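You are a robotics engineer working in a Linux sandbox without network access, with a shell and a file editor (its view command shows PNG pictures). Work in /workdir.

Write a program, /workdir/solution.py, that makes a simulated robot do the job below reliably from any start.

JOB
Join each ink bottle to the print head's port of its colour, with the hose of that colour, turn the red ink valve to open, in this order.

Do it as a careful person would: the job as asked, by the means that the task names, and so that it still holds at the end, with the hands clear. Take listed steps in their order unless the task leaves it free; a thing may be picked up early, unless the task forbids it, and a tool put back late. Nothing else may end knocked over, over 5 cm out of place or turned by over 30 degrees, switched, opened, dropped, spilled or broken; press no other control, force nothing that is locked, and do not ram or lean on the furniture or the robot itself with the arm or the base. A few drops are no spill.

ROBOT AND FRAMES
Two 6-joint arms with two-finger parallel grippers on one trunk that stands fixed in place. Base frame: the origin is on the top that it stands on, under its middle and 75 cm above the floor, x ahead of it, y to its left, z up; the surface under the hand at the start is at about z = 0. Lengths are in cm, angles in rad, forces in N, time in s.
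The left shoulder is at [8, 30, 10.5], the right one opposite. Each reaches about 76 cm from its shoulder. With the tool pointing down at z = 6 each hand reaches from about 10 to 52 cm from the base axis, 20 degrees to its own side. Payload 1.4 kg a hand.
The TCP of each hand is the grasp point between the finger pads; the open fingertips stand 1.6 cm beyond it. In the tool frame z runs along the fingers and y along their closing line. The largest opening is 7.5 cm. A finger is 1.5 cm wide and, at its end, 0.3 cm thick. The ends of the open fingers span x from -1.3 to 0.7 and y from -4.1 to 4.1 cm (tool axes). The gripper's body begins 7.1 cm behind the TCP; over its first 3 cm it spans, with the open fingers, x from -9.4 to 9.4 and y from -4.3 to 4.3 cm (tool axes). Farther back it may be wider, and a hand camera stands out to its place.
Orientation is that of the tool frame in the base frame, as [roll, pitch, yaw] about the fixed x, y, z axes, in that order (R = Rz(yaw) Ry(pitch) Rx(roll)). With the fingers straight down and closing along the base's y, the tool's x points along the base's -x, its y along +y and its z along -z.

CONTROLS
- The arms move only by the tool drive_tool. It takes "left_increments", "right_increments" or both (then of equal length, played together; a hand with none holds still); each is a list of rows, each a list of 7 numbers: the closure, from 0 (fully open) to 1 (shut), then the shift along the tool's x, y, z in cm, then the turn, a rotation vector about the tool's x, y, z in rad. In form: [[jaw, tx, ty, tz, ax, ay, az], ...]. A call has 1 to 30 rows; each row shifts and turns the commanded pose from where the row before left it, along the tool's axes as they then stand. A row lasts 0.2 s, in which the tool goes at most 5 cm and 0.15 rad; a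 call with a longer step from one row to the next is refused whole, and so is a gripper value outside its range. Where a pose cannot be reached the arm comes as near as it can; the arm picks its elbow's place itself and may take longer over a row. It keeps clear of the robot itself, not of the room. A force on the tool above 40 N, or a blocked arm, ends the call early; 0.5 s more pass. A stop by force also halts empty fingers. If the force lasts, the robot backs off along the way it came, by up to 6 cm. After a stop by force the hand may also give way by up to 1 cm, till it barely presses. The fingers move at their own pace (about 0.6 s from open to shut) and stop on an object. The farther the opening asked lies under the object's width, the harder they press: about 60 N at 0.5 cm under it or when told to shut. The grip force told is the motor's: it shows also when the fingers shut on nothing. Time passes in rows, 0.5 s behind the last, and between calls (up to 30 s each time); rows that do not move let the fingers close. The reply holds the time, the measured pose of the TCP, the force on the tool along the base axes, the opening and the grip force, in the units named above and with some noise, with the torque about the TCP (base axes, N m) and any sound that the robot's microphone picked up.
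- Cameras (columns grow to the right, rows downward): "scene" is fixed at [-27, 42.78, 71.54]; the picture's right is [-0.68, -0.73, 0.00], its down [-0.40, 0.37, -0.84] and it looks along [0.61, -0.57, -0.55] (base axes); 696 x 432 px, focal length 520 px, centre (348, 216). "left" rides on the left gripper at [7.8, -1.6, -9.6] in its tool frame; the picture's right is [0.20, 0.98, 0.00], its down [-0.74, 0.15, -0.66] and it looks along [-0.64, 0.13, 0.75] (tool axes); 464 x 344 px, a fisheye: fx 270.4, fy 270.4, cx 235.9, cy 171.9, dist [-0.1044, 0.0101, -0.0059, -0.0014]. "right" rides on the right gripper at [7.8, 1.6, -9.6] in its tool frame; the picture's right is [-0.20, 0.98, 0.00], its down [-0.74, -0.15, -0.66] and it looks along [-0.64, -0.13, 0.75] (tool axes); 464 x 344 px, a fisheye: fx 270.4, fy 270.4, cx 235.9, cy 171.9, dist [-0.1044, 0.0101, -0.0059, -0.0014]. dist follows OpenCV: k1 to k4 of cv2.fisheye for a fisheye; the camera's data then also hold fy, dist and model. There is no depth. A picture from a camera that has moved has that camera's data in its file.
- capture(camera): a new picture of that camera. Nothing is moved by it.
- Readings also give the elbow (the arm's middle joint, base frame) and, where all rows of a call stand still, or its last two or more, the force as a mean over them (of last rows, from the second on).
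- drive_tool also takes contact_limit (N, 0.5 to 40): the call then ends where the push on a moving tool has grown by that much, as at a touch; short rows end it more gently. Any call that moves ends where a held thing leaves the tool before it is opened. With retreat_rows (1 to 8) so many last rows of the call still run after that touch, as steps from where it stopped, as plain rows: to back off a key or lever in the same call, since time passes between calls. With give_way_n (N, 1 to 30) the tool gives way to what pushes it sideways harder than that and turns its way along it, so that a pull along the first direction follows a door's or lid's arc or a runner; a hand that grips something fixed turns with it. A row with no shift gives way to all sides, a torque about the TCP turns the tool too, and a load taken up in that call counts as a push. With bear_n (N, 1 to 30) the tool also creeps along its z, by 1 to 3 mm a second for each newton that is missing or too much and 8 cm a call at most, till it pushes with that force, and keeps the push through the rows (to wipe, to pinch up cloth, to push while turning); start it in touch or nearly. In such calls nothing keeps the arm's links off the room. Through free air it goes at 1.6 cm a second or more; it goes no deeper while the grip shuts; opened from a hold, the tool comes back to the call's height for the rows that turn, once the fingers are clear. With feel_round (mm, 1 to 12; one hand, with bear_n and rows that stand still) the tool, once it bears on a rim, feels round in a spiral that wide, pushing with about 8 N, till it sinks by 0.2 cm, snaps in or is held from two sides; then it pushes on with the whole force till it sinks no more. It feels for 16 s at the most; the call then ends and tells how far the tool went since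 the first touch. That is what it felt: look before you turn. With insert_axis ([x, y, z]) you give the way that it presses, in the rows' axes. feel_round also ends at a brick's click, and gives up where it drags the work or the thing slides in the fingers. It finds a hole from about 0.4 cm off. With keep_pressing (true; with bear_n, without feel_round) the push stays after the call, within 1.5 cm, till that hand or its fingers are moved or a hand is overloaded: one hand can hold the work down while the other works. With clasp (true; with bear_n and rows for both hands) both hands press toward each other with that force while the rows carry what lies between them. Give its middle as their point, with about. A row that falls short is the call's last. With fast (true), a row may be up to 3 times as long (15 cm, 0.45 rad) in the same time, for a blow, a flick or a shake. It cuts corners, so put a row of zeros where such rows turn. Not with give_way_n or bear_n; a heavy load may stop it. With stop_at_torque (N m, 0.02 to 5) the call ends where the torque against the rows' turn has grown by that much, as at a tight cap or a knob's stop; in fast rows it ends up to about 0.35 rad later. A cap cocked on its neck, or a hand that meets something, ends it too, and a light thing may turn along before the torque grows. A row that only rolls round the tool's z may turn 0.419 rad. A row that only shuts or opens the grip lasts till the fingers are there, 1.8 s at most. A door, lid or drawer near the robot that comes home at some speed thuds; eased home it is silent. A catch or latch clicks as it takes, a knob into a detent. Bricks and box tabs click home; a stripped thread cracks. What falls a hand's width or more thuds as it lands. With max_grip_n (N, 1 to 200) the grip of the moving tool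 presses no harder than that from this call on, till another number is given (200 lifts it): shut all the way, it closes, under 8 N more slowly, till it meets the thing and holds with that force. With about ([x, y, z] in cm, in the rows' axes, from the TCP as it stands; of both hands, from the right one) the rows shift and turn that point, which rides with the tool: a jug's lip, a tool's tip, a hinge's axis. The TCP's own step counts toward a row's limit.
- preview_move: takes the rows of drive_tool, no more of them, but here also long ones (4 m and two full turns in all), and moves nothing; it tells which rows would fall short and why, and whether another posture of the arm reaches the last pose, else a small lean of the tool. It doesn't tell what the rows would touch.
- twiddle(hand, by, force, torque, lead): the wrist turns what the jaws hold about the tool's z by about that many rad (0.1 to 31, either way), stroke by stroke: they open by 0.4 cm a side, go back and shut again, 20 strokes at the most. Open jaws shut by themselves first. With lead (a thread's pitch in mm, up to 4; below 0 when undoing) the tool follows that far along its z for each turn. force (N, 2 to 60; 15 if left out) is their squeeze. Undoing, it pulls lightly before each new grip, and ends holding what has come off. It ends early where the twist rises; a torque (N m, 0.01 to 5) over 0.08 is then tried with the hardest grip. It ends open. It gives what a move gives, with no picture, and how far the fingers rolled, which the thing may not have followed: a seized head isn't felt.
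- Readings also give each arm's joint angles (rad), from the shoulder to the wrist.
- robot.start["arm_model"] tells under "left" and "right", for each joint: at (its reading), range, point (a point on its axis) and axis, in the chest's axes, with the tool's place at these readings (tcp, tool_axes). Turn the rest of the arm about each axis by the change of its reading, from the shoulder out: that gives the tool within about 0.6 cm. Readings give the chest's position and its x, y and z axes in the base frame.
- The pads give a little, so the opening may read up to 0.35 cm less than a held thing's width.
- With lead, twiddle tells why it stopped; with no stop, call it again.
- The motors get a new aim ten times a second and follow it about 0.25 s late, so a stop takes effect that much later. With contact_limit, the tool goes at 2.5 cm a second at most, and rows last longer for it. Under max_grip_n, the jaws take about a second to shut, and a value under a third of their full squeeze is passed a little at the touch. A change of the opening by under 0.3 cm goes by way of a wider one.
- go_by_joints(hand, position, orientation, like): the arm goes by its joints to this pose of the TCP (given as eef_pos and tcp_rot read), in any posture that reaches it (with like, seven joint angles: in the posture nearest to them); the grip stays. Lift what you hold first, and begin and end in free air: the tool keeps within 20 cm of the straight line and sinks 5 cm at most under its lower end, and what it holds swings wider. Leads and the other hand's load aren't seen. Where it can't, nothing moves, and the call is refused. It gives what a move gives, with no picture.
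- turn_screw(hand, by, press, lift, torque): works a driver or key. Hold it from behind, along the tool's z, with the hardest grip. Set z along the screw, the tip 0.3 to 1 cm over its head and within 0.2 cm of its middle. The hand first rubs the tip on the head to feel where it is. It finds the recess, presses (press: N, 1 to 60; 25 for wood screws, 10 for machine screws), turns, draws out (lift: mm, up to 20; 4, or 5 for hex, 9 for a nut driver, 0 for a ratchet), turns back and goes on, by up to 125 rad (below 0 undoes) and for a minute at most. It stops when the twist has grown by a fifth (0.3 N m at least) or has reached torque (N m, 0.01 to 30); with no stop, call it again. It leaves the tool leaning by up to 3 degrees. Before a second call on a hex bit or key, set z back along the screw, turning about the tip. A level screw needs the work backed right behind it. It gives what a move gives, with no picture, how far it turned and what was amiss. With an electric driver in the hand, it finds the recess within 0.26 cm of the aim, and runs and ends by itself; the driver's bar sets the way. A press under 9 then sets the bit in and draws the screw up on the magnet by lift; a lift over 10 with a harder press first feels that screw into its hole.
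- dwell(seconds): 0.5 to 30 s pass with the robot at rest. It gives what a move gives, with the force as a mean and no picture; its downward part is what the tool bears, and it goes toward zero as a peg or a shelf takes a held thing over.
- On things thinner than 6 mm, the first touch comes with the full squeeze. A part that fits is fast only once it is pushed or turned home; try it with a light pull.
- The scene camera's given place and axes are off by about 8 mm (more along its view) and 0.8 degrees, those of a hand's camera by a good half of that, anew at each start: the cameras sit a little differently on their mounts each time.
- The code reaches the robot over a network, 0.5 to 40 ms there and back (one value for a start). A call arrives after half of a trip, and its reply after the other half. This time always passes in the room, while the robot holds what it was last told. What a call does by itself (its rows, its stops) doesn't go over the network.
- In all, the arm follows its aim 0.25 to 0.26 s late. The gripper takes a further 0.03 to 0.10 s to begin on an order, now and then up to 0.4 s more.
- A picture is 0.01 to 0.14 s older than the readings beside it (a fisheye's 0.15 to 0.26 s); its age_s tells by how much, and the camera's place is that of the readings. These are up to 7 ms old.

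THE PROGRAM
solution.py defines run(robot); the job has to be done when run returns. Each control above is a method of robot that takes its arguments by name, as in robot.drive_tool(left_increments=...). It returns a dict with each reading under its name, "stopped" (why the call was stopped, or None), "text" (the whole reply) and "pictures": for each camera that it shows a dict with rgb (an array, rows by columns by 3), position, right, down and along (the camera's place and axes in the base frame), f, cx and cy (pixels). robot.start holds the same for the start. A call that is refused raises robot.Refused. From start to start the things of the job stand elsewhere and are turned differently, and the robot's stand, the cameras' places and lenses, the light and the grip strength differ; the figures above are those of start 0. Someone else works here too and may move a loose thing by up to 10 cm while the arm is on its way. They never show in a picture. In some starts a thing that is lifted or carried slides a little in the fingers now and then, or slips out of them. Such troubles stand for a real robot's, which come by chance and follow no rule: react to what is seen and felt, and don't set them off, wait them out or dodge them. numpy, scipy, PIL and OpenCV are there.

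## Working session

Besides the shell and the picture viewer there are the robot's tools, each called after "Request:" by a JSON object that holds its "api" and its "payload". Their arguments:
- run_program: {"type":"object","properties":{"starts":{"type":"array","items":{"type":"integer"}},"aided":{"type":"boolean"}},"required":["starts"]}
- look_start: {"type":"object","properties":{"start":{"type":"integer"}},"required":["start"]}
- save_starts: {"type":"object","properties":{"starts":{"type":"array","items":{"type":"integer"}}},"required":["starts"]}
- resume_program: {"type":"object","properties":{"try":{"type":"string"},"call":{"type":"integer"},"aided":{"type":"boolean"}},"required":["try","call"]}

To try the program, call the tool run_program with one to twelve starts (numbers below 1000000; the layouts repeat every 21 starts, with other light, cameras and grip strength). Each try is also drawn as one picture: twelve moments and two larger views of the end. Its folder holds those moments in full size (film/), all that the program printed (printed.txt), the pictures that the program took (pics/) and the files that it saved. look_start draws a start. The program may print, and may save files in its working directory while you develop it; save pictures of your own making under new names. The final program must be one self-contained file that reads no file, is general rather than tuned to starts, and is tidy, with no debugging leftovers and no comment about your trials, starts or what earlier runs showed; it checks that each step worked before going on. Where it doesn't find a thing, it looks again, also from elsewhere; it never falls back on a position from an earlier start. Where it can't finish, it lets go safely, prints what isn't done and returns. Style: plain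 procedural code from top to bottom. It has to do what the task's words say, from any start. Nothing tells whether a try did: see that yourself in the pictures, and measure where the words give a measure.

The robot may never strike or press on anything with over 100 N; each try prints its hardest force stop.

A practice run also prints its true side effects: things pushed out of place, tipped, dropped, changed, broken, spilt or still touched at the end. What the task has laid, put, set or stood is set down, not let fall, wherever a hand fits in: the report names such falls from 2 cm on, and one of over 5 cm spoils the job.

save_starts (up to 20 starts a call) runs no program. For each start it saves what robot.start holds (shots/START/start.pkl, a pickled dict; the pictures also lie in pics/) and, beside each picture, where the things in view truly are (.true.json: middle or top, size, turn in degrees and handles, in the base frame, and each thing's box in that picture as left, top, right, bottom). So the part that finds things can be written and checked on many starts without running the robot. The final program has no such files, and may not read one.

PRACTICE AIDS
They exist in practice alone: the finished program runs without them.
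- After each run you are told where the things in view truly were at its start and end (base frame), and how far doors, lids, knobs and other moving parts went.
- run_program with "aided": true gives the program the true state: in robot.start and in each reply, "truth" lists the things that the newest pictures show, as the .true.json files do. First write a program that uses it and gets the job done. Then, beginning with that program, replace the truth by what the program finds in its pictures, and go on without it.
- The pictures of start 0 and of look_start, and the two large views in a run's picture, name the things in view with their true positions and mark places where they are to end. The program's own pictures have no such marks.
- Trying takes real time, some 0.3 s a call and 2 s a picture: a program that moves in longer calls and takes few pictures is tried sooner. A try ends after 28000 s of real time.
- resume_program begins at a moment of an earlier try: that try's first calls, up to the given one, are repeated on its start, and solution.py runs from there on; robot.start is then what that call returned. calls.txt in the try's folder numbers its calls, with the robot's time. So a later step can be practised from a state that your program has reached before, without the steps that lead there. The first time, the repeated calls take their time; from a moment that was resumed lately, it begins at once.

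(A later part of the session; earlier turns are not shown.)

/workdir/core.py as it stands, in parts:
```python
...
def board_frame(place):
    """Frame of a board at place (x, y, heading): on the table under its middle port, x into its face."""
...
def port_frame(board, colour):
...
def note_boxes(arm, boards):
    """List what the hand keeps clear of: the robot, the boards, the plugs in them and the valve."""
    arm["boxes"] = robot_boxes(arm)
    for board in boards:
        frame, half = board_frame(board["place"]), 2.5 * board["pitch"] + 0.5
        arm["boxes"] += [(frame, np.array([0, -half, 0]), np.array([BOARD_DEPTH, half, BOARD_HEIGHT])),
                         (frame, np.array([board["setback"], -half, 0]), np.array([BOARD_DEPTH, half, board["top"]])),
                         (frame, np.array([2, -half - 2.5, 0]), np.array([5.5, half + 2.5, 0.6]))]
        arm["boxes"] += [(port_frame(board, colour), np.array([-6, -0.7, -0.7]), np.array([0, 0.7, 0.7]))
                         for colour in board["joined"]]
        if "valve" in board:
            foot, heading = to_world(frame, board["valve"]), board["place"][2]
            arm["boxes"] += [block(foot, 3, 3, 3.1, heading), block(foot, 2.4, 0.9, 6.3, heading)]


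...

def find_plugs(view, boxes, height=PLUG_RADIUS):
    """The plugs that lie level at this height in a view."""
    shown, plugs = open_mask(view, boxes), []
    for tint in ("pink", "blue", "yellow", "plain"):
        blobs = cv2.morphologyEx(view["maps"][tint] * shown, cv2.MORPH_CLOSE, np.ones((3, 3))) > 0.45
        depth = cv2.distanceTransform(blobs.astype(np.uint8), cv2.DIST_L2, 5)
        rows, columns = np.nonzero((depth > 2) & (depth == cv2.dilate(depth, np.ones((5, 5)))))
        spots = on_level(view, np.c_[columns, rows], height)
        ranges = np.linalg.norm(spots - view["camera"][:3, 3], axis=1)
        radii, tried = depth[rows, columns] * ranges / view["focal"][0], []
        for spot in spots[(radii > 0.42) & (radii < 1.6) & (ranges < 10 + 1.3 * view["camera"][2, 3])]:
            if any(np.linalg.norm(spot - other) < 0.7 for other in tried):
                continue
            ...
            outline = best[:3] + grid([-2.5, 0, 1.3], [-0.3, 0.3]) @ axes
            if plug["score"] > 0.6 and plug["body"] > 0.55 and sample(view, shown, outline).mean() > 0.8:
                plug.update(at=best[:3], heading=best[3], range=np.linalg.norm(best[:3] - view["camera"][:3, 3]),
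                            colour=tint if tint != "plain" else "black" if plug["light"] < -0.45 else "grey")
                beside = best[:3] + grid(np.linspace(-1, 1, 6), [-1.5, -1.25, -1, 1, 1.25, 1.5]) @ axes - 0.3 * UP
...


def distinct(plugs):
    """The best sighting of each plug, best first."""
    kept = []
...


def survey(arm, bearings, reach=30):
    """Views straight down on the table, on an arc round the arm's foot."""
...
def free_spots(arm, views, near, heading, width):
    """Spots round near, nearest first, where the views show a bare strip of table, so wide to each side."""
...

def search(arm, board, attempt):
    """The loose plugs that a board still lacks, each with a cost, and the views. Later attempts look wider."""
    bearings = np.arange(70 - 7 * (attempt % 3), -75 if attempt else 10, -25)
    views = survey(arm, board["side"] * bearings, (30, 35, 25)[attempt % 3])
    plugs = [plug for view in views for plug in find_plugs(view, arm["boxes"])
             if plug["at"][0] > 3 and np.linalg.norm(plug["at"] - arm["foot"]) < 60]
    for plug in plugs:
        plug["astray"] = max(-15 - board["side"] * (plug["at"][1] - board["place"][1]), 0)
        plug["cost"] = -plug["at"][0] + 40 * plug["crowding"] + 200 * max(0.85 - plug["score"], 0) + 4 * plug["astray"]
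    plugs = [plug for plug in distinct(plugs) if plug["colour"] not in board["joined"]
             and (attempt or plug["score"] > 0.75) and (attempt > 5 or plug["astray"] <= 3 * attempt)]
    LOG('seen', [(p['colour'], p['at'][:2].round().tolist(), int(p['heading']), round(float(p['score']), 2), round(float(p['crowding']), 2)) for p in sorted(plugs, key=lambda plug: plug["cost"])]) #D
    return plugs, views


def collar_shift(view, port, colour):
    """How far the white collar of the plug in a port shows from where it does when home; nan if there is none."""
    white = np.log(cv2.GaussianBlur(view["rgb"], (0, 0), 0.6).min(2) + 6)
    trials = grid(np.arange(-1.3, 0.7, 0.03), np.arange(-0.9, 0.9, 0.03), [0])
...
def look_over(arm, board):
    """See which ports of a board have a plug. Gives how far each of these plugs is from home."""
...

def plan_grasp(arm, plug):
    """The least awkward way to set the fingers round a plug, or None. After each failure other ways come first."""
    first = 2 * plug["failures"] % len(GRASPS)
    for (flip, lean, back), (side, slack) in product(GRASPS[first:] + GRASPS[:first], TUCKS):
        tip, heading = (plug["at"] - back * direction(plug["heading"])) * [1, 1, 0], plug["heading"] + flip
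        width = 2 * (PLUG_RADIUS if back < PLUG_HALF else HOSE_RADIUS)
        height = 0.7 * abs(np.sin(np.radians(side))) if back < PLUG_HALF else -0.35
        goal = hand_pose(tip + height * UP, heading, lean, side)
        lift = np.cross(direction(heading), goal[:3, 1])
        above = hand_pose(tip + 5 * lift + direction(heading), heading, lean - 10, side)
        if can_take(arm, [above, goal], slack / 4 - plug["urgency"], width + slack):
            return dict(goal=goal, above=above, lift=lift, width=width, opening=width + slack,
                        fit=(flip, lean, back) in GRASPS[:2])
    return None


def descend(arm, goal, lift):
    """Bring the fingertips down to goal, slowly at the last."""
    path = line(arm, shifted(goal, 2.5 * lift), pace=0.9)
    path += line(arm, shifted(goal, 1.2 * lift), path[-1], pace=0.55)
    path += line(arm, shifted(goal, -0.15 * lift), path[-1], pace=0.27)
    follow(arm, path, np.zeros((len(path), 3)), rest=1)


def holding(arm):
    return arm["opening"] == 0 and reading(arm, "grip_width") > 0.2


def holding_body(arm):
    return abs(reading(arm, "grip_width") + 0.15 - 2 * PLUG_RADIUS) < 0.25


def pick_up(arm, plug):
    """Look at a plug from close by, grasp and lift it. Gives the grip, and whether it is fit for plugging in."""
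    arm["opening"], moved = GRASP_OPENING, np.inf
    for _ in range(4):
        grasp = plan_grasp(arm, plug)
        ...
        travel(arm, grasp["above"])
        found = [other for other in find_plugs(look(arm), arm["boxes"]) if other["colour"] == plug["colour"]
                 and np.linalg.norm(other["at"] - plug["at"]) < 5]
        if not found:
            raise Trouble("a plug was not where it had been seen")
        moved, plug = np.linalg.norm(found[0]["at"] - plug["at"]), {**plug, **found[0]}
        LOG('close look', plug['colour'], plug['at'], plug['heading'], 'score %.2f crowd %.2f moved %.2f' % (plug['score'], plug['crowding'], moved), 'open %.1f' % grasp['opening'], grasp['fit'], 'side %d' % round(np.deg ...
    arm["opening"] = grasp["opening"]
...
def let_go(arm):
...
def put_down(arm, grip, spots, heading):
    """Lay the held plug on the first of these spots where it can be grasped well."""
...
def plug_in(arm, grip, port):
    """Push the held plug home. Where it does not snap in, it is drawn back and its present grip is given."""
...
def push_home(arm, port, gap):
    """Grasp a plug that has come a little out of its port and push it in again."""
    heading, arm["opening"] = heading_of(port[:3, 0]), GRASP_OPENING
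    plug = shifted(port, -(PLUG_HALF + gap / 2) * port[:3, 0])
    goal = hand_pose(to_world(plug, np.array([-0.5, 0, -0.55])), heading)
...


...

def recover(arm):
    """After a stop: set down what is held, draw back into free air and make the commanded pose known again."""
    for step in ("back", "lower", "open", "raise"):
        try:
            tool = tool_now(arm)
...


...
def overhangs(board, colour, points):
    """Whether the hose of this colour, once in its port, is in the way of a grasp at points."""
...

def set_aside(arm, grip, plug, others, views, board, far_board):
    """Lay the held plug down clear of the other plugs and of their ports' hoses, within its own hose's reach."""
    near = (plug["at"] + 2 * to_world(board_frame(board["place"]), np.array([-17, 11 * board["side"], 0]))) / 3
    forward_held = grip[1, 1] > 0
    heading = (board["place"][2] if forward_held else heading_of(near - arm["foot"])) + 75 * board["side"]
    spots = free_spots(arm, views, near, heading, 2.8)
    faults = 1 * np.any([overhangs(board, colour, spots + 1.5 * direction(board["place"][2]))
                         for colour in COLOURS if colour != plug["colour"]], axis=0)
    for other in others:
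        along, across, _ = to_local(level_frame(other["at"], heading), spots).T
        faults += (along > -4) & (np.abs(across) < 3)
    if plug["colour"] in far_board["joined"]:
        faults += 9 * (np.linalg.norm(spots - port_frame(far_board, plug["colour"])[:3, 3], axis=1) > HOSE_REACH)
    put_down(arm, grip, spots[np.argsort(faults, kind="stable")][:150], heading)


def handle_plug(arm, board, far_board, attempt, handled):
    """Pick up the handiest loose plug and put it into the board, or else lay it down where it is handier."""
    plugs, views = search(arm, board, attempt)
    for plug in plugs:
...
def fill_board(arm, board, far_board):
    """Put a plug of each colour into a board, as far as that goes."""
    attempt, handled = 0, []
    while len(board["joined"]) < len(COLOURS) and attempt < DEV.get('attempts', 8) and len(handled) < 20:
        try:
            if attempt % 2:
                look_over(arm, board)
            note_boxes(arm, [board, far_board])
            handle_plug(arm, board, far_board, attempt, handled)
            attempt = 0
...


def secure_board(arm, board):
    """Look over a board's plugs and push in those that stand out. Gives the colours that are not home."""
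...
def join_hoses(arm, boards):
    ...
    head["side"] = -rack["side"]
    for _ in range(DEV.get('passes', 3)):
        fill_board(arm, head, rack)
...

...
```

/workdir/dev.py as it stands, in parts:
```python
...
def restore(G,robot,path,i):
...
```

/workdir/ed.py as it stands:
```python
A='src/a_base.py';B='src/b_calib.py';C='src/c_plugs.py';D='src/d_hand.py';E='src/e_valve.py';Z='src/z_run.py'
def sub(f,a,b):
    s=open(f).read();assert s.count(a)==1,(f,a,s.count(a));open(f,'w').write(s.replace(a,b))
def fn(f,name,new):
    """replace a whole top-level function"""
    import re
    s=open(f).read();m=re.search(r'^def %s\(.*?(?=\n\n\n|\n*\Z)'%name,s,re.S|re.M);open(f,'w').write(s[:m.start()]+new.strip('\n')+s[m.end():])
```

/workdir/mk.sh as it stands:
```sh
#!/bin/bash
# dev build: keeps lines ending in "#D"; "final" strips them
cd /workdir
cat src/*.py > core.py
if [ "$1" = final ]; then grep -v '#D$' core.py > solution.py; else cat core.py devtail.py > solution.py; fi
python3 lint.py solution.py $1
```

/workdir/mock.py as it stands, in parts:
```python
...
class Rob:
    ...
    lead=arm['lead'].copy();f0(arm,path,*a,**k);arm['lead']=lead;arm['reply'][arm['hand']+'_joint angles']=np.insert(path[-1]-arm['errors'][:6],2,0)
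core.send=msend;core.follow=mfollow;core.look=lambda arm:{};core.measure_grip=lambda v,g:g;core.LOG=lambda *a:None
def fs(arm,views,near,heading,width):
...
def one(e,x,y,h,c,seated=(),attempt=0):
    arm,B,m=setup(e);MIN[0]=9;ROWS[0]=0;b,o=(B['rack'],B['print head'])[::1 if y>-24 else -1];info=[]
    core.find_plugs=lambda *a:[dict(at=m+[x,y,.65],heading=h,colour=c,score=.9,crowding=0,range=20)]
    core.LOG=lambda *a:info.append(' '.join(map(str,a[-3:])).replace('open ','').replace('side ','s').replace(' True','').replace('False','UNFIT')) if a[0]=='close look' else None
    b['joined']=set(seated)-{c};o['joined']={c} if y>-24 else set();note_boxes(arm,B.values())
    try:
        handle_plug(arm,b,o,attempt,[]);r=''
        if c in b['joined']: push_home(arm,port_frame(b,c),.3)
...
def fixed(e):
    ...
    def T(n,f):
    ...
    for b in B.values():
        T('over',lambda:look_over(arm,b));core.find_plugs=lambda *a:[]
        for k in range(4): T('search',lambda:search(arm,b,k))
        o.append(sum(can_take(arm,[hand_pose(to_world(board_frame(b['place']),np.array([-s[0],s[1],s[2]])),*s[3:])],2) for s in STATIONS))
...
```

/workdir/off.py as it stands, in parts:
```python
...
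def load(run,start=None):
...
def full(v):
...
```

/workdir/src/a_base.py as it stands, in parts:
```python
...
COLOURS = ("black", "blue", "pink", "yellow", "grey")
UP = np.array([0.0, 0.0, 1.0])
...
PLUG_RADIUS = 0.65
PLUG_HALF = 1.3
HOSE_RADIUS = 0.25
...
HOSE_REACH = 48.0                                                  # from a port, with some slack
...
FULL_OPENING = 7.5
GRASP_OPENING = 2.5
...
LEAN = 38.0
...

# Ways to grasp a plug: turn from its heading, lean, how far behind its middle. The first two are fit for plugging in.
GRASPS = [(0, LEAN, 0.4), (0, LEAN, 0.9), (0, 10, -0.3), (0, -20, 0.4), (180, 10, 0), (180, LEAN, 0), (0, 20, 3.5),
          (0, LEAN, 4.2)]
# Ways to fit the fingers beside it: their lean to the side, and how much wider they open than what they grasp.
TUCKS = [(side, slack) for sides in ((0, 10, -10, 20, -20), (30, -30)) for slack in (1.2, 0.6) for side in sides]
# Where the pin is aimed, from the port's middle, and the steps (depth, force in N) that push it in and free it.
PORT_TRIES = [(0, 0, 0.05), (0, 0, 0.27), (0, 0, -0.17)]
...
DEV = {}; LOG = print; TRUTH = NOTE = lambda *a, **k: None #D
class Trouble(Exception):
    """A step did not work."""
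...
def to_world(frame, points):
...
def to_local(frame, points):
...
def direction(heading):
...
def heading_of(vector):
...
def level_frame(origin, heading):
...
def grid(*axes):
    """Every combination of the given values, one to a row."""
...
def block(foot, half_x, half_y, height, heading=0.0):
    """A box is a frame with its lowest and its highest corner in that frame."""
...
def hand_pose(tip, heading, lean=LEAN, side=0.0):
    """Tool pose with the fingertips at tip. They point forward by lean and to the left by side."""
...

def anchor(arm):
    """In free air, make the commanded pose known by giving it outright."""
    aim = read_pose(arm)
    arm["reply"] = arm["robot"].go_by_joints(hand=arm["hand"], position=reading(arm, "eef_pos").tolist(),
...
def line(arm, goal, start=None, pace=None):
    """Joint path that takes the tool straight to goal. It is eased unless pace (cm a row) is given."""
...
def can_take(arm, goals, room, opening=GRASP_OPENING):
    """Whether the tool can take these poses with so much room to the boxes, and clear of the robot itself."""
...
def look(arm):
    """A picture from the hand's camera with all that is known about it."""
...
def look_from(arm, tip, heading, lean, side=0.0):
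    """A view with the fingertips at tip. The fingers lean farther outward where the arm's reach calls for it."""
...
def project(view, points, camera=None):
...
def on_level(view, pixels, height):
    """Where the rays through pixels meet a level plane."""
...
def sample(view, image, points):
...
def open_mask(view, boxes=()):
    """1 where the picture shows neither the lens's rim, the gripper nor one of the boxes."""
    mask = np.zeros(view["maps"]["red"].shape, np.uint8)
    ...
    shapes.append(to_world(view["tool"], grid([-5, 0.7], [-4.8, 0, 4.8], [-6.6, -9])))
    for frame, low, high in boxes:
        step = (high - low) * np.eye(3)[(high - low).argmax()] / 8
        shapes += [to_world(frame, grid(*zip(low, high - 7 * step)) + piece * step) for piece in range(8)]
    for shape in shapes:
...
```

```bash
cd /workdir && cp -r src src_023 && python3 - <<'E'
from ed import *
sub(A,'''# Ways to grasp a plug: turn from its heading, lean, how far behind its middle. The first two are fit for plugging in.
GRASPS = [(0, LEAN, 0.4), (0, LEAN, 0.9), (0, 10, -0.3), (0, -20, 0.4), (180, 10, 0), (180, LEAN, 0), (0, 20, 3.5),
          (0, LEAN, 4.2)]
''','''# Ways to grasp a plug: turn from its heading, lean, how far behind its middle.
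PLUGGING_GRASPS = [(0, LEAN, 0.4), (0, LEAN, 0.8)]
HOSE_GRASPS = [(0, 20, 3.5), (0, LEAN, 4.2)]
GRASPS = PLUGGING_GRASPS + [(0, 10, -0.3), (0, -20, 0.4), (180, 10, 0), (180, LEAN, 0)] + HOSE_GRASPS
''')
sub(A,'''    """In free air, make the commanded pose known by giving it outright."""''','''    """In free air, make the commanded pose known by giving it outright. Many increments in a row let it drift."""''')
sub(A,'''    """1 where the picture shows neither the lens's rim, the gripper nor one of the boxes."""''','''    """1 where neither the lens's rim, the gripper nor one of the boxes would hide a plug on the table."""''')
sub(A,'''    for frame, low, high in boxes:
        step = (high''','''    for frame, low, high in boxes:
        low = np.r_[low[:2], np.clip(1.5 * PLUG_RADIUS - frame[2, 3], low[2], high[2])]
        step = (high''')
sub(C,'''def find_plugs(view, boxes, height=PLUG_RADIUS):
    """The plugs that lie level at this height in a view."""
    shown, plugs = open_mask(view, boxes), []''','''def find_plugs(view, boxes):
    """The plugs that lie on the table in a view, best first."""
    in_view, shown, plugs = open_mask(view), open_mask(view, boxes), []''')
sub(C,'''np.c_[columns, rows], height)''','''np.c_[columns, rows], PLUG_RADIUS)''')
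sub(C,'''            if plug["score"] > 0.6 and plug["body"] > 0.55 and sample(view, shown, outline).mean() > 0.8:
                plug.update(at=best[:3], heading=best[3], range=np.linalg.norm(best[:3] - view["camera"][:3, 3]),
''','''            in_sight = sample(view, in_view, outline).mean() > 0.8 and sample(view, shown, outline).mean() > 0.45
            if plug["score"] > 0.6 and plug["body"] > 0.55 and in_sight:
                plug.update(at=best[:3], heading=best[3], grasps=GRASPS,
                            range=np.linalg.norm(best[:3] - view["camera"][:3, 3]),
''')
sub(C,'''def distinct(plugs):''','''def find_stretches(view, boxes, colour, ahead):
    """Straight stretches of a hose with bare table on both sides. Each stands in for a plug just ahead of it."""
    shown, eye, headings = open_mask(view, boxes), view["camera"][:3, 3], ahead + np.arange(-84, 90, 7)
    tint, bare = view["maps"][colour] * shown, (1 - view["maps"]["any"]) * shown
    spots = on_level(view, np.argwhere(tint > 0.6)[::7, ::-1], HOSE_RADIUS)
    axes, stretches = direction(headings[:, None] + [0, 90]), []
    for spot in spots[np.linalg.norm(spots - eye, axis=1) < 1.3 * eye[2]]:
        hose, verges = [sample(view, image, spot + grid(np.linspace(-2, 2, 7), across) @ axes).mean(1)
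                        for image, across in ((tint, [0]), (bare, [-1.1, -0.65, 0.65, 1.1]))]
        score, heading = max(zip(hose + verges - 1, headings))
        if score > 0.75:
            stretches.append(dict(at=spot + 3.8 * direction(heading), heading=heading, grasps=HOSE_GRASPS,
                                  range=np.linalg.norm(spot - eye), colour=colour, score=score))
    return stretches


def distinct(plugs):''')
E
./mk.sh; cat > t.py <<'E'
from off import *
import time
ims=[]
for r,s,ids in [(23,0,(120,126,116)),(23,12,(70,69,144)),(23,7,(86,138,101))]:
    V,A=load(r,s)
    for i in ids:
        v=full(V[i]);im=(255*(V[i]['rgb']/255)**.8).astype(np.uint8);t=time.time()
        col=dict(pink=(255,0,200),blue=(0,120,255),yellow=(255,255,0),black=(0,200,0),grey=(255,255,255))
        for c in COLOURS:
            for p in distinct(find_stretches(v,v['boxes'],c,90)):
                m=p['at']-3.8*direction(p['heading']);d=direction(p['heading']+90)
                a,b=project(v,np.array([m-d,m+d])).astype(int).tolist();cv2.line(im,a,b,col[c],2)
        print(s,i,'%.1f'%(time.time()-t),[(p['colour'],p['at'][:2],round(p['score'],2)) for p in find_plugs(v,v['boxes'])]);ims.append(im[:260])
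G(ims,3)
E
python3 t.py
```

```text
0 120 0.1 [('pink', array([42.68,  5.65]), np.float32(0.88)), ('grey', array([44.78,  5.57]), np.float32(0.69))]
0 126 0.2 []
0 116 0.1 [('grey', array([17.77,  6.68]), np.float32(0.97))]
12 70 0.1 [('yellow', array([ 11.66, -39.83]), np.float32(0.76))]
12 69 0.1 [('yellow', array([ 11.68, -39.84]), np.float32(0.86)), ('grey', array([ 32.44, -28.51]), np.float32(0.71))]
12 144 0.1 [('yellow', array([ 10.53, -47.52]), np.float32(0.95))]
7 86 0.2 [('black', array([30.97,  2.76]), np.float32(0.97)), ('blue', array([19.38, -1.1 ]), np.float32(0.95)), ('yellow', array([15.72,  0.46]), np.float32(0.91))]
7 138 0.1 [('black', array([28.46,  3.19]), np.float32(1.0)), ('grey', array([43.23,  6.88]), np.float32(0.62))]
7 101 0.2 [('blue', array([18.26, -4.6 ]), np.float32(0.97)), ('black', array([26.32,  4.2 ]), np.float32(0.95)), ('yellow', array([15.79, -2.18]), np.float32(0.94))]
```

View /workdir/v/a.png

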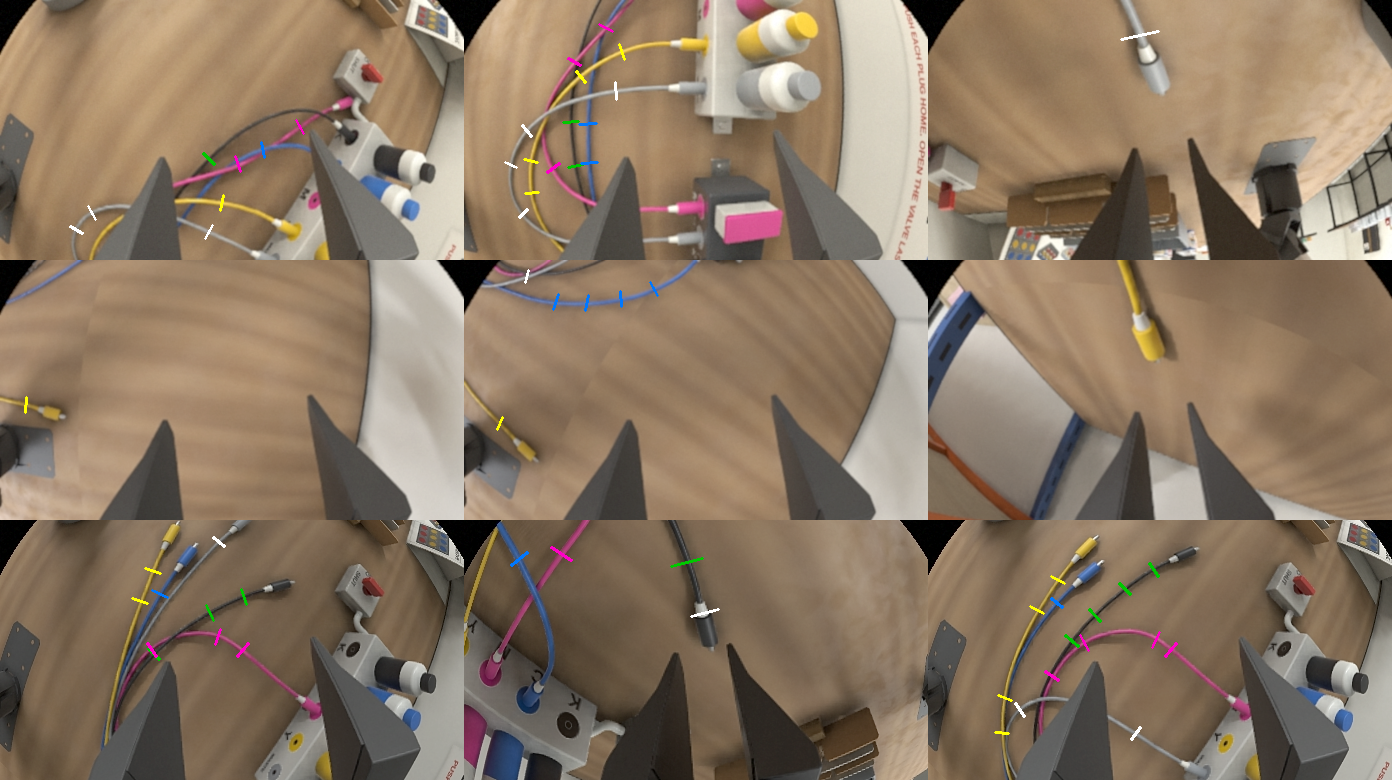

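```bash
cd /workdir && python3 - <<'E'
from ed import *
sub(B,'''            arm["boxes"] += [block(foot, 3, 3, 3.1, heading), block(foot, 2.4, 0.9, 6.3, heading)]''',
'''            arm["boxes"] += [block(foot, 3, 3, 3.1, heading), block(foot, 2.4, 0.9, 6.3, heading),
                             (level_frame(foot, heading), np.array([1.5, -5.4, 0]), np.array([5, -3, 2.1]))]''')
sub(B,'''the plugs in them and the valve."""''','''the plugs in them, the valve and its pipe."""''')
sub(C,'''        hose, verges = [sample(view, image, spot + grid(np.linspace(-2, 2, 7), across) @ axes).mean(1)
                        for image, across in ((tint, [0]), (bare, [-1.1, -0.65, 0.65, 1.1]))]''','''        hose, verges = [sample(view, image, spot + grid(np.linspace(-2, 2, 7), across) @ axes).mean(1)
                        for image, across in ((tint, [0]), (bare, [-1, -0.55, 0.55, 1]))]''')
fn(C,'search','''
def search(arm, board, attempt):
    """The loose plugs that a board still lacks, each with a cost, and the views. Later attempts look wider."""
    bearings = np.arange(70 - 7 * (attempt % 3), -75 if attempt else 10, -25)
    views = survey(arm, board["side"] * bearings, (30, 35, 25)[attempt % 3])
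    if attempt:
        views += look_down_on(arm, board)
        check_ports(board, views[-2:])
    plugs = [plug for view in views for plug in find_plugs(view, arm["boxes"])
             if plug["at"][0] > 3 and np.linalg.norm(plug["at"] - arm["foot"]) < 60]
    for plug in plugs:
        plug["astray"] = max(-15 - board["side"] * (plug["at"][1] - board["place"][1]), 0)
        plug["cost"] = -plug["at"][0] + 40 * plug["crowding"] + 200 * max(0.85 - plug["score"], 0) + 4 * plug["astray"]
    plugs = [plug for plug in distinct(plugs) if plug["colour"] not in board["joined"]
             and (attempt or plug["score"] > 0.75) and (attempt > 5 or plug["astray"] <= 3 * attempt)]
    LOG('seen', [(p['colour'], p['at'][:2].round().tolist(), int(p['heading']), round(float(p['score']), 2), round(float(p['crowding']), 2)) for p in sorted(plugs, key=lambda plug: plug["cost"])]) #D
    return plugs, views
''')
E
grep -n "note_boxes\|look_over" src/*.py
```

```text
src/b_calib.py:16:def note_boxes(arm, boards):
src/b_calib.py:127:    note_boxes(arm, boards.values())
src/c_plugs.py:163:def look_over(arm, board):
src/z_run.py:86:                look_over(arm, board)
src/z_run.py:87:            note_boxes(arm, [board, far_board])
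src/z_run.py:99:        gaps = look_over(arm, board)
src/z_run.py:136:        note_boxes(right, boards.values())
```

```bash
cd /workdir && python3 - <<'E'
from ed import *
fn(C,'search','''
def look_down_on(arm, board):
    """Two views of a board's ports and of the table before them."""
    arm["opening"], frame = FULL_OPENING, board_frame(board["place"])
    return [look_from(arm, to_world(frame, np.array([-5, left, 12.5])), board["place"][2], 18) for left in (4, -4)]


def loose_plugs(arm, board, views, attempt):
    """The loose plugs that a board still lacks, each with a cost. Later attempts are less choosy."""
    plugs = [plug for view in views for plug in find_plugs(view, arm["boxes"])
             if plug["at"][0] > 3 and np.linalg.norm(plug["at"] - arm["foot"]) < 60]
    for plug in plugs:
        plug["astray"] = max(-15 - board["side"] * (plug["at"][1] - board["place"][1]), 0)
        plug["cost"] = -plug["at"][0] + 40 * plug["crowding"] + 200 * max(0.85 - plug["score"], 0) + 4 * plug["astray"]
    plugs = [plug for plug in distinct(plugs) if plug["colour"] not in board["joined"]
             and (attempt or plug["score"] > 0.75) and (attempt > 5 or plug["astray"] <= 3 * attempt)]
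    LOG('seen', [(p['colour'], p['at'][:2].round().tolist(), int(p['heading']), round(float(p['score']), 2), round(float(p['crowding']), 2)) for p in sorted(plugs, key=lambda plug: plug["cost"])]) #D
    return plugs


def loose_stretches(arm, board, views):
    """Stretches by which the hoses that a board lacks can be drawn into the open. They cost less toward the end."""
    ahead = board["place"][2] + 90 * board["side"]
    stretches = distinct([stretch for view in views for colour in set(COLOURS) - board["joined"]
                          for stretch in find_stretches(view, arm["boxes"], colour, ahead)])
    outward = [board["side"] * (stretch["at"][1] - board["place"][1]) for stretch in stretches]
    LOG('stretches', [(p['colour'], p['at'][:2].round().tolist(), int(p['heading']), round(float(p['score']), 2)) for p in stretches]) #D
    return [dict(stretch, cost=50 - out) for stretch, out in zip(stretches, outward) if out > -20]
''')
fn(C,'look_over','''
def check_ports(board, views):
    """Note which ports of a board have a plug. Gives how far each of these plugs is from home."""
    shifts = []
    for view in views:
        shift = np.ma.masked_invalid([collar_shift(view, port_frame(board, colour), colour) for colour in COLOURS])
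        shifts.append(shift - np.ma.median(shift, axis=0).clip([-0.15, -0.2], [0.5, 0.2]))
        LOG('collars', board['name'], shift.filled(np.nan).ravel(), *DEV.pop('col')) #D
    gaps = np.hypot(*(np.ma.mean(shifts, axis=0).filled(np.nan) * [1, 0.6]).T)
    gaps = {colour: gap for colour, gap in zip(COLOURS, gaps) if np.isfinite(gap)}
    LOG('check', board['name'], {c: round(float(g), 2) for c, g in gaps.items()}) #D
    board["joined"] = set(gaps)
    return gaps
''')
fn(D,'plan_grasp','''
def plan_grasp(arm, plug):
    """The least awkward way to set the fingers round a plug, or None. After each failure other ways come first."""
    first = 2 * plug["failures"] % len(plug["grasps"])
    grasps = plug["grasps"][first:] + plug["grasps"][:first]
    for skew, (flip, lean, back), (side, slack) in product(SKEWS, grasps, TUCKS):
        tip, heading = (plug["at"] - back * direction(plug["heading"])) * [1, 1, 0], plug["heading"] + flip + skew
        width = 2 * (PLUG_RADIUS if back < PLUG_HALF else HOSE_RADIUS)
        opening = width + slack + abs(np.tan(np.radians(skew)))
        height = 0.7 * abs(np.sin(np.radians(side))) if back < PLUG_HALF else -0.35
        goal = hand_pose(tip + height * UP, heading, lean, side)
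        lift = np.cross(direction(heading), goal[:3, 1])
        above = hand_pose(tip + 5 * lift + direction(heading), heading, lean - 10, side)
        if can_take(arm, [above, goal], slack / 4 - plug["urgency"], opening):
            DEV['grasp'] = (skew, flip, lean, back, side, slack) #D
            return dict(goal=goal, above=above, lift=lift, width=width, opening=opening,
                        fit=(flip, lean, back) in PLUGGING_GRASPS)
    return None


def sight_again(arm, plug):
    """A plug, or a stretch of hose, as it shows from where the hand is now."""
    if plug["grasps"] is HOSE_GRASPS:
        found = sorted(find_stretches(look(arm), arm["boxes"], plug["colour"], plug["heading"]),
                       key=lambda other: np.linalg.norm(other["at"] - plug["at"]) - 5 * other["score"])
    else:
        found = find_plugs(look(arm), arm["boxes"])
    for other in found:
        if other["colour"] == plug["colour"] and np.linalg.norm(other["at"] - plug["at"]) < 5:
            return {**plug, **other}
    raise Trouble("a plug was not where it had been seen")
''')
sub(D,'''        found = [other for other in find_plugs(look(arm), arm["boxes"]) if other["colour"] == plug["colour"]
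                 and np.linalg.norm(other["at"] - plug["at"]) < 5]
        if not found:
            raise Trouble("a plug was not where it had been seen")
        moved, plug = np.linalg.norm(found[0]["at"] - plug["at"]), {**plug, **found[0]}
''','''        before, plug = plug["at"], sight_again(arm, plug)
        moved = np.linalg.norm(plug["at"] - before)
''')
sub(D,'''(plug['score'], plug['crowding'], moved), 'open''','''(plug['score'], plug.get('crowding', -1), moved), DEV['grasp'], 'open''')
sub(D,'''    arm["opening"], moved = GRASP_OPENING, np.inf
''','''    anchor(arm)
    arm["opening"], moved = GRASP_OPENING, np.inf
''')
sub(D,'''    heading, arm["opening"] = heading_of(port[:3, 0]), GRASP_OPENING
''','''    anchor(arm)
    heading, arm["opening"] = heading_of(port[:3, 0]), GRASP_OPENING
''')
sub(A,'''# Where the pin is aimed''','''SKEWS = (0, -30, 30)                                               # the plug turns into line as they shut
# Where the pin is aimed''')
fn(Z,'set_aside','''
def set_aside(arm, grip, plug, others, views, board, far_board):
    """Lay the held plug down clear of the other plugs and of their ports' hoses, within its own hose's reach."""
    clearing = to_world(board_frame(board["place"]), np.array([-17, 11 * board["side"], 0]))
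    near = plug["at"] + np.clip(2 / 3 * (clearing - plug["at"]), [-12, -6, 0], [12, 6, 0])
    forward_held = grip[1, 1] > 0
    heading = (board["place"][2] if forward_held else heading_of(near - arm["foot"])) + 75 * board["side"]
    spots = free_spots(arm, views, near, heading, 2.8)
    faults = 1 * np.any([overhangs(board, colour, spots + 1.5 * direction(board["place"][2]))
                         for colour in COLOURS if colour != plug["colour"]], axis=0)
    for other in others:
        along, across, _ = to_local(level_frame(other["at"], heading), spots).T
        faults += (along > -4) & (np.abs(across) < 3)
    if plug["colour"] in far_board["joined"]:
        port = port_frame(far_board, plug["colour"])[:3, 3]
        reach = np.linalg.norm(plug["at"] - port) + 5 if plug["grasps"] is HOSE_GRASPS else HOSE_REACH
        faults += 9 * (np.linalg.norm(spots - port, axis=1) > min(reach, HOSE_REACH))
    put_down(arm, grip, spots[np.argsort(faults, kind="stable")][:150], heading)
''')
fn(Z,'handle_plug','''
def choose_plug(arm, board, plugs, attempt, handled):
    """The handiest plug that can be grasped. One that failed comes later, as does one whose hose would bar another."""
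    for plug in plugs:
        earlier = [old for old in handled if old["colour"] == plug["colour"]]
        failed = [old for old in earlier if np.linalg.norm(plug["at"] - old["at"]) < 1.5
                  and not old["fit"] and (old is earlier[-1] or not old["lifted"])]
        barred = [other for other in plugs if other["colour"] != plug["colour"] and other["grasps"] is GRASPS
                  and overhangs(board, plug["colour"], other["at"])]
        plug.update(failures=failed[-1]["failures"] + 1 if failed else 0, urgency=0.15 * np.clip(attempt - 1, 0, 4),
                    too_early=bool(barred) and len(earlier) < 2, lifted=False, fit=False)
        plug["cost"] += 8 * plug["failures"] ** 2 + 9 * plug["too_early"] * (1 + 2 * len(earlier))
    for plug in sorted(plugs, key=lambda plug: plug["cost"]):
        if plan_grasp(arm, plug):
            return plug
    raise Trouble("no plug was found within reach")


def handle_plug(arm, board, far_board, attempt, handled):
    """Pick up a loose plug and put it into the board, or else lay it down where it is handier."""
    bearings = np.arange(70 - 7 * (attempt % 3), -75 if attempt else 10, -25)
    views = survey(arm, board["side"] * bearings, (30, 35, 25)[attempt % 3])
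    if attempt:
        views += look_down_on(arm, board)
        check_ports(board, views[-2:])
    note_boxes(arm, [board, far_board])
    plugs = loose_plugs(arm, board, views, attempt)
    stretches = loose_stretches(arm, board, views) if attempt > 1 else []
    if DEV.pop('blind', 0): plugs = [] #D
    plug = choose_plug(arm, board, plugs + stretches, attempt, handled)
    handled.append(plug)
    grip, fit = pick_up(arm, plug)
    plug.update(lifted=True, fit=fit)
    if fit and not plug["too_early"]:
        grip = plug_in(arm, grip, port_frame(board, plug["colour"]))
    if grip is None:
        board["joined"].add(plug["colour"])
        let_go(arm)
    else:
        others = [other for other in plugs if other["colour"] != plug["colour"]]
        set_aside(arm, grip, plug, others, views, board, far_board)
''')
sub(Z,'''            if attempt % 2:
                look_over(arm, board)
            note_boxes(arm, [board, far_board])
''','')
sub(Z,'gaps = look_over(arm, board)','gaps = check_ports(board, look_down_on(arm, board))')
sub(Z,"DEV.get('attempts', 8)","8")
sub(Z,"DEV.get('passes', 3)","3")
sub(Z,'''            recover(arm)
            attempt += 1
''','''            recover(arm)
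            attempt += 1
            if attempt >= DEV.get('attempts', 8): raise #D
''')
s=open('mock.py').read()
s=s.replace("score=.9,crowding=0,range=20)","score=.9,crowding=0,range=20,grasps=core.GRASPS)").replace("T('over',lambda:look_over(arm,b));core.find_plugs=lambda *a:[]","T('over',lambda:look_down_on(arm,b))").replace("T('search',lambda:search(arm,b,k))","T('search',lambda:survey(arm,b['side']*np.arange(70-7*(k%3),-75,-25),(30,35,25)[k%3]))").replace("core.send=msend;","core.send=msend;core.anchor=lambda a:None;core.find_stretches=lambda *a:[];").replace("' '.join(map(str,a[-3:])).replace('open ','').replace('side ','s').replace(' True','').replace('False','UNFIT')","str(a[-4]).replace(' ','')")
open('mock.py','w').write(s)
E
./mk.sh && python3 - <<'E'
from mock import *
print(fixed((0,0,0)))
for a in (0,2,4): print(one((0,0,0),43.5,5.6,57,'pink',COLOURS,a),one((0,0,0),43.5,5.6,57,'pink',(),a),one((0,0,0),42.6,5.3,106,'pink',(),a))
print([one((0,0,0),*p,COLOURS[n%5]) for n,p in enumerate(C)])
E
```

```text
[4, 7, 7, 5]
(43.5 5.6 57) NO PLUG WAS FOUND WITHIN REACH c6.1 (43.5 5.6 57) (0,0,38.0,0.8,-10,1.2) c0.3 (42.6 5.3 106) (0,0,10,-0.3,-30,0.6) c0.2
(43.5 5.6 57) NO PLUG WAS FOUND WITHIN REACH c2.9 (43.5 5.6 57) NO PLUG WAS FOUND WITHIN REACH c2.9 (42.6 5.3 106) NO PLUG WAS FOUND WITHIN REACH c2.9
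(43.5 5.6 57) NO PLUG WAS FOUND WITHIN REACH c2.6 (43.5 5.6 57) NO PLUG WAS FOUND WITHIN REACH c2.6 (42.6 5.3 106) NO PLUG WAS FOUND WITHIN REACH c2.6
['(43.4 -41.8 -76) (0,0,38.0,0.4,20,1.2) c0.3', '(46 -56.9 -81) (0,0,10,-0.3,20,1.2) c1.1', '(12.5 -41 -101) (0,0,38.0,0.4,-10,1.2) c0.7', '(10 -48 -95) (0,0,38.0,0.4,0,1.2) c0.9', '(43 -45 -67) (0,0,38.0,0.4,10,1.2) c0.6', '(22 -45 -126) (0,0,38.0,0.4,0,1.2) c0.9', '(27.6 -60 -81) (0,0,38.0,0.4,0,1.2) c0.9', '(8 12 93) (0,0,38.0,0.4,0,1.2) c0.5', '(10 5 109) (0,0,38.0,0.4,0,1.2) c0.9', '(42.5 0 90) (0,0,38.0,0.4,-20,1.2) c0.9', '(41.5 4.5 85) (0,0,38.0,0.4,-10,1.2) c0.7', '(39 12 76) (0,0,38.0,0.8,-30,0.6) c0.1', '(38 17 80) (0,0,38.0,0.4,-10,1.2) c0.8', '(23.8 -1.2 160) (0,0,10,-0.3,0,1.2) c5.7', '(43.5 -1 50) (0,0,38.0,0.4,-20,1.2) c0.4', '(44 -3 80) (0,0,20,3.5,-20,1.2) c0.5', '(40 6 75) (0,0,38.0,0.4,0,1.2) c0.9']
```

```bash
cd /workdir && cat > devtail.py <<'E'


# ================= development wrapper (not part of the final program)
_run = run
def run(robot):
    import sys; sys.path.insert(0, '/workdir')
    import dev
    def resumed(robot):
        t = robot.start['time_s']; R = dev.S['resume']; path, i, name = R[min(R, key=lambda k: abs(k - t))]
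        arm, v = dev.restore(globals(), robot, path, i); boards = v['boards']; anchor(arm)
        board, far = boards[name], next(b for n, b in boards.items() if n != name)
        fill_board(arm, board, far); print(secure_board(arm, board), secure_board(arm, far))
    dev.go(globals(), robot, resumed if robot.start['time_s'] > 5 else _run)
E
echo "dict(attempts=7,resume={712:('023_start0',121,'rack'),363:('023_start12',70,'print head')})" > opts.txt; ./mk.sh; sed -i 's/^            o=h.split()\[1\].*$/            o=h.split()[1]+" "+w[2][:3]+" (%s) "%" ".join(map(n,at[1].split()[:2]+[at[2]]))+re.search(r"crowd \\S+",r)[0][6:]+"".join(" U"+g.replace(" ","") for g in re.findall(r"\\(.*\\)",r) if g!="(0, 0, 38.0, .4, 0, 1.2)")/' summ.py
```

```text
(no output)
```

Request:
{"api": "resume_program", "payload": {"try": "023_start0", "call": 417, "aided": true}}

```text
start 0: the program ran to its end; ended at 970 s after 151 calls; force stops 0; side effects: none; picture: runs/024_start0/film.png
truly, at the start (base frame, cm): yellow ink hose middle [22.1, -16.4, 0.3]; yellow hose plug middle [25.5, 11.1, 0.6], turned 173.0 degrees; yellow hose plug middle [19.0, -43.9, 0.6], turned -6.0 degrees; grey ink hose middle [15.9, -20.2, 0.3]; grey hose plug middle [18.9, 7.3, 0.6], turned 173.0 degrees; grey hose plug middle [13.0, -47.8, 0.6], turned -5.0 degrees; blue ink hose middle [34.1, -28.9, 0.4]; blue hose plug middle [28.3, -1.9, 0.6], turned 4.0 degrees; blue hose plug middle [40.1, -55.9, 0.6], turned -173.0 degrees; black ink hose middle [32.4, -28.9, 0.3]; black hose plug middle [34.9, -1.7, 0.6], turned 2.0 degrees; black hose plug middle [32.9, -56.0, 0.6], turned -167.0 degrees; pink ink hose middle [42.8, -29.4, 0.3]; pink hose plug middle [39.9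, -1.9, 0.6], turned -174.0 degrees; pink hose plug middle [46.0, -56.9, 0.6], turned 9.0 degrees; red ink valve middle [42.7, 10.5, 4.6], turned to 0.0 degrees (shut 0.0, open 90.0)
truly, at the end (base frame, cm): yellow ink hose middle [31.0, -28.4, 1.7]; yellow hose plug middle [43.7, -13.3, 4.0], turned -88.0 degrees; yellow hose plug middle [43.7, -42.3, 4.0], turned 92.0 degrees; grey ink hose middle [29.7, -27.5, 1.7]; grey hose plug middle [43.7, -18.1, 4.0], turned -10.0 degrees; grey hose plug middle [43.7, -34.7, 4.0], turned 93.0 degrees; blue ink hose middle [34.6, -25.1, 1.7]; blue hose plug middle [43.7, -3.7, 4.0], turned -88.0 degrees; blue hose plug middle [43.7, -46.1, 4.0], turned -93.0 degrees; black ink hose middle [34.3, -19.6, 1.8]; black hose plug middle [43.7, 1.1, 4.0], turned -89.0 degrees; black hose plug middle [43.7, -38.5, 4.0], turned -120.0 degrees; pink ink hose middle [32.4, -24.0, 1.7]; pink hose plug middle [43.7, -8.5, 4.0], turned -86.0 degrees; pink hose plug middle [43.7, -30.9, 4.0], turned 92.0 degrees; red ink valve middle [42.7, 10.5, 4.6], turned to 0.0 degrees (shut 0.0, open 90.0)
truly, parts that move: red ink valve turns from 0 (shut) to 90 (open) degrees: 0 at the start, 0 to 0 on the way, 0 at the end
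Trying again: a plug lay out of reach
Trying again: no plug was found within reach
Trying again: something lay over a plug
Trying again: something lay over a plug
[] []
```

Request:
{"api": "resume_program", "payload": {"try": "023_start12", "call": 223, "aided": true}}

```text
start 12: the program ran to its end; ended at 416 s after 201 calls; force stops 0; side effects: none; picture: runs/025_start12/film.png
truly, at the start (base frame, cm): yellow ink hose middle [16.0, -12.8, 0.3]; yellow hose plug middle [20.6, 14.5, 0.6], turned 170.0 degrees; grey ink hose middle [24.5, -12.9, 0.3]; grey hose plug middle [26.4, 14.7, 0.6], turned 176.0 degrees; grey hose plug middle [22.8, -40.6, 0.6], turned -3.0 degrees; blue ink hose middle [27.3, -27.1, 0.3]; blue hose plug middle [28.4, 0.5, 0.6], turned 177.0 degrees; blue hose plug middle [26.5, -54.8, 0.6], turned -1.0 degrees; black ink hose middle [32.8, -15.7, 0.4]; black hose plug middle [37.5, 10.8, 0.6], turned -177.0 degrees; black hose plug middle [32.5, -41.8, 0.6], turned 23.0 degrees; pink ink hose middle [34.8, -14.6, 0.3]; pink hose plug middle [32.6, 13.0, 0.6], turned 179.0 degrees; pink hose plug middle [37.4, -42.1, 0.6], turned 4.0 degrees; red ink valve middle [42.7, 10.5, 4.6], turned to 0.0 degrees (shut 0.0, open 90.0); long divider middle [32.0, 30.9, 2.8], turned 0.0 degrees
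truly, at the end (base frame, cm): yellow ink hose middle [26.9, -24.3, 1.0]; yellow hose plug middle [43.7, -42.3, 4.0], turned -86.0 degrees; grey ink hose middle [29.1, -15.8, 1.1]; grey hose plug middle [25.9, 10.9, 0.7], turned 159.0 degrees; grey hose plug middle [43.7, -34.7, 4.0], turned 91.0 degrees; blue ink hose middle [30.3, -26.8, 1.0]; blue hose plug middle [28.2, 0.1, 0.7], turned 1.0 degrees; blue hose plug middle [43.7, -46.1, 4.0], turned 90.0 degrees; black ink hose middle [33.8, -18.3, 1.1]; black hose plug middle [37.0, 8.3, 0.7], turned -14.0 degrees; black hose plug middle [43.7, -38.5, 4.0], turned -88.0 degrees; pink ink hose middle [33.2, -12.8, 0.8]; pink hose plug middle [32.3, 13.7, 0.7], turned 9.0 degrees; pink hose plug middle [43.7, -30.9, 4.0], turned 90.0 degrees; red ink valve middle [42.7, 10.5, 4.6], turned to 0.0 degrees (shut 0.0, open 90.0); short divider middle [32.0, 34.5, 2.8], turned 0.0 degrees
truly, parts that move: red ink valve turns from 0 (shut) to 90 (open) degrees: 0 at the start, 0 to 0 on the way, 0 at the end
[] ['black', 'blue', 'pink', 'yellow', 'grey']
```

```bash
cd /workdir; grep -v "collars\|run-up\|truth-mine\|grip \[\|preview\|check" runs/024_start0/dev.txt runs/025_start12/dev.txt -h | cut -c1-250
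```

```text
[c7 v2 719s] seen [('pink', [43.0, 6.0], 59, 0.91, 0.11)]
[c13 v3 730s] close look pink [42.79  5.61  0.65] 57.0 score 1.00 crowd 0.25 moved 0.18 (0, 0, 38.0, 0.8, -30, 0.6) open 1.9 True side 30
[c13 v3 730s] PRINT Trying again: a plug lay out of reach
[c33 v11 767s] seen [('pink', [43.0, 6.0], 56, 0.96, 0.06)]
[c33 v11 767s] PRINT Trying again: no plug was found within reach
[c52 v19 800s] seen [('pink', [43.0, 6.0], 59, 0.95, 0.07)]
[c52 v19 800s] stretches [('pink', [40.0, 1.0], 68, 0.99), ('pink', [32.0, -31.0], 173, 1.0), ('pink', [25.0, -24.0], 124, 0.99), ('pink', [31.0, -13.0], 47, 0.92), ('pink', [36.0, -8.0], 54, 0.77)]
[c57 v20 808s] close look pink [42.69  5.62  0.65] 58.0 score 1.00 crowd 0.26 moved 0.11 (0, 0, 38.0, 0.8, -30, 0.6) open 1.9 True side 30
[c59 v20 812s] PRINT Trying again: something lay over a plug
[c60 v20 814s] reply ["right hand out of reach, approached as far as the arm can: row 1 (row 1: the arm can't take that pose from this posture; short by 0.0 cm and 0.052 rad)"]
[c79 v28 848s] seen [('pink', [43.0, 6.0], 58, 0.96, 0.05)]
[c79 v28 848s] stretches [('pink', [40.0, 1.0], 68, 1.0), ('pink', [32.0, -31.0], 173, 1.0), ('pink', [25.0, -22.0], 110, 0.99), ('pink', [40.0, -30.0], 5, 0.96), ('pink', [26.0, -26.0], 138, 0.92), ('pink', [32.0, -13.0], 47, 0.88), ('pink', [34.0, 
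[c84 v29 856s] close look pink [42.82  5.64  0.65] 58.0 score 1.00 crowd 0.18 moved 0.09 (0, 0, 38.0, 0.4, -20, 1.2) open 2.5 True side 20
[c86 v29 860s] PRINT Trying again: something lay over a plug
[c106 v37 894s] seen [('pink', [43.0, 6.0], 58, 0.96, 0.06)]
[c106 v37 894s] stretches [('pink', [40.0, 1.0], 68, 1.0), ('pink', [25.0, -23.0], 110, 0.99), ('pink', [32.0, -30.0], 173, 0.9), ('pink', [31.0, -13.0], 47, 0.9), ('pink', [26.0, -27.0], 145, 0.86), ('pink', [39.0, -30.0], 5, 0.83), ('pink', [34.0, 
[c111 v38 902s] close look pink [42.85  5.68  0.65] 56.0 score 1.00 crowd 0.11 moved 0.22 (0, 0, 20, 3.5, -20, 0.6) open 1.1 False side 20
[c114 v38 907s] shut [-3.04  0.27  0.02] 0.51
[c116 v38 908s] put down [32.34  5.48  0.  ] 74.84079319228972
[c126 v41 927s] seen [('pink', [31.0, 5.0], 105, 0.98, 0.01)]
[c132 v42 936s] close look pink [31.23  5.41  0.65] 106.0 score 0.94 crowd 0.00 moved 0.08 (0, 0, 38.0, 0.4, 0, 1.2) open 2.5 True side 0
[c135 v42 941s] shut [-0.42 -0.05  0.07] 1.13
[c138 v43 948s] held lean 36.5 [-0.37 -0.02 -0.7 ]
[c141 v44 957s] pushed [ 0.98 -0.08 -0.03] [-5.9 -1.8  1. ] SNAP
[c151 v48 970s] PRINT [] []
[c151 v48 970s] real 309 cpu 21
[c7 v2 370s] seen [('yellow', [12.0, -40.0], 260, 0.84, 0.06)]
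[c182 v3 379s] close look yellow [ 11.44 -39.89   0.65] 261.0 score 1.00 crowd 0.00 moved 0.24 (30, 0, 10, -0.3, -30, 1.2) open 3.1 False side 30
[c185 v3 385s] shut [-0.26  0.11  0.42] 1.12
[c188 v4 392s] held lean 35.7 [-0.15  0.01 -0.37]
[c191 v5 400s] pushed [ 1.02 -0.1   0.06] [-2.6  0.2 -1.6] SNAP
[c201 v9 416s] PRINT [] ['black', 'blue', 'pink', 'yellow', 'grey']
[c201 v9 416s] real 138 cpu 5
```

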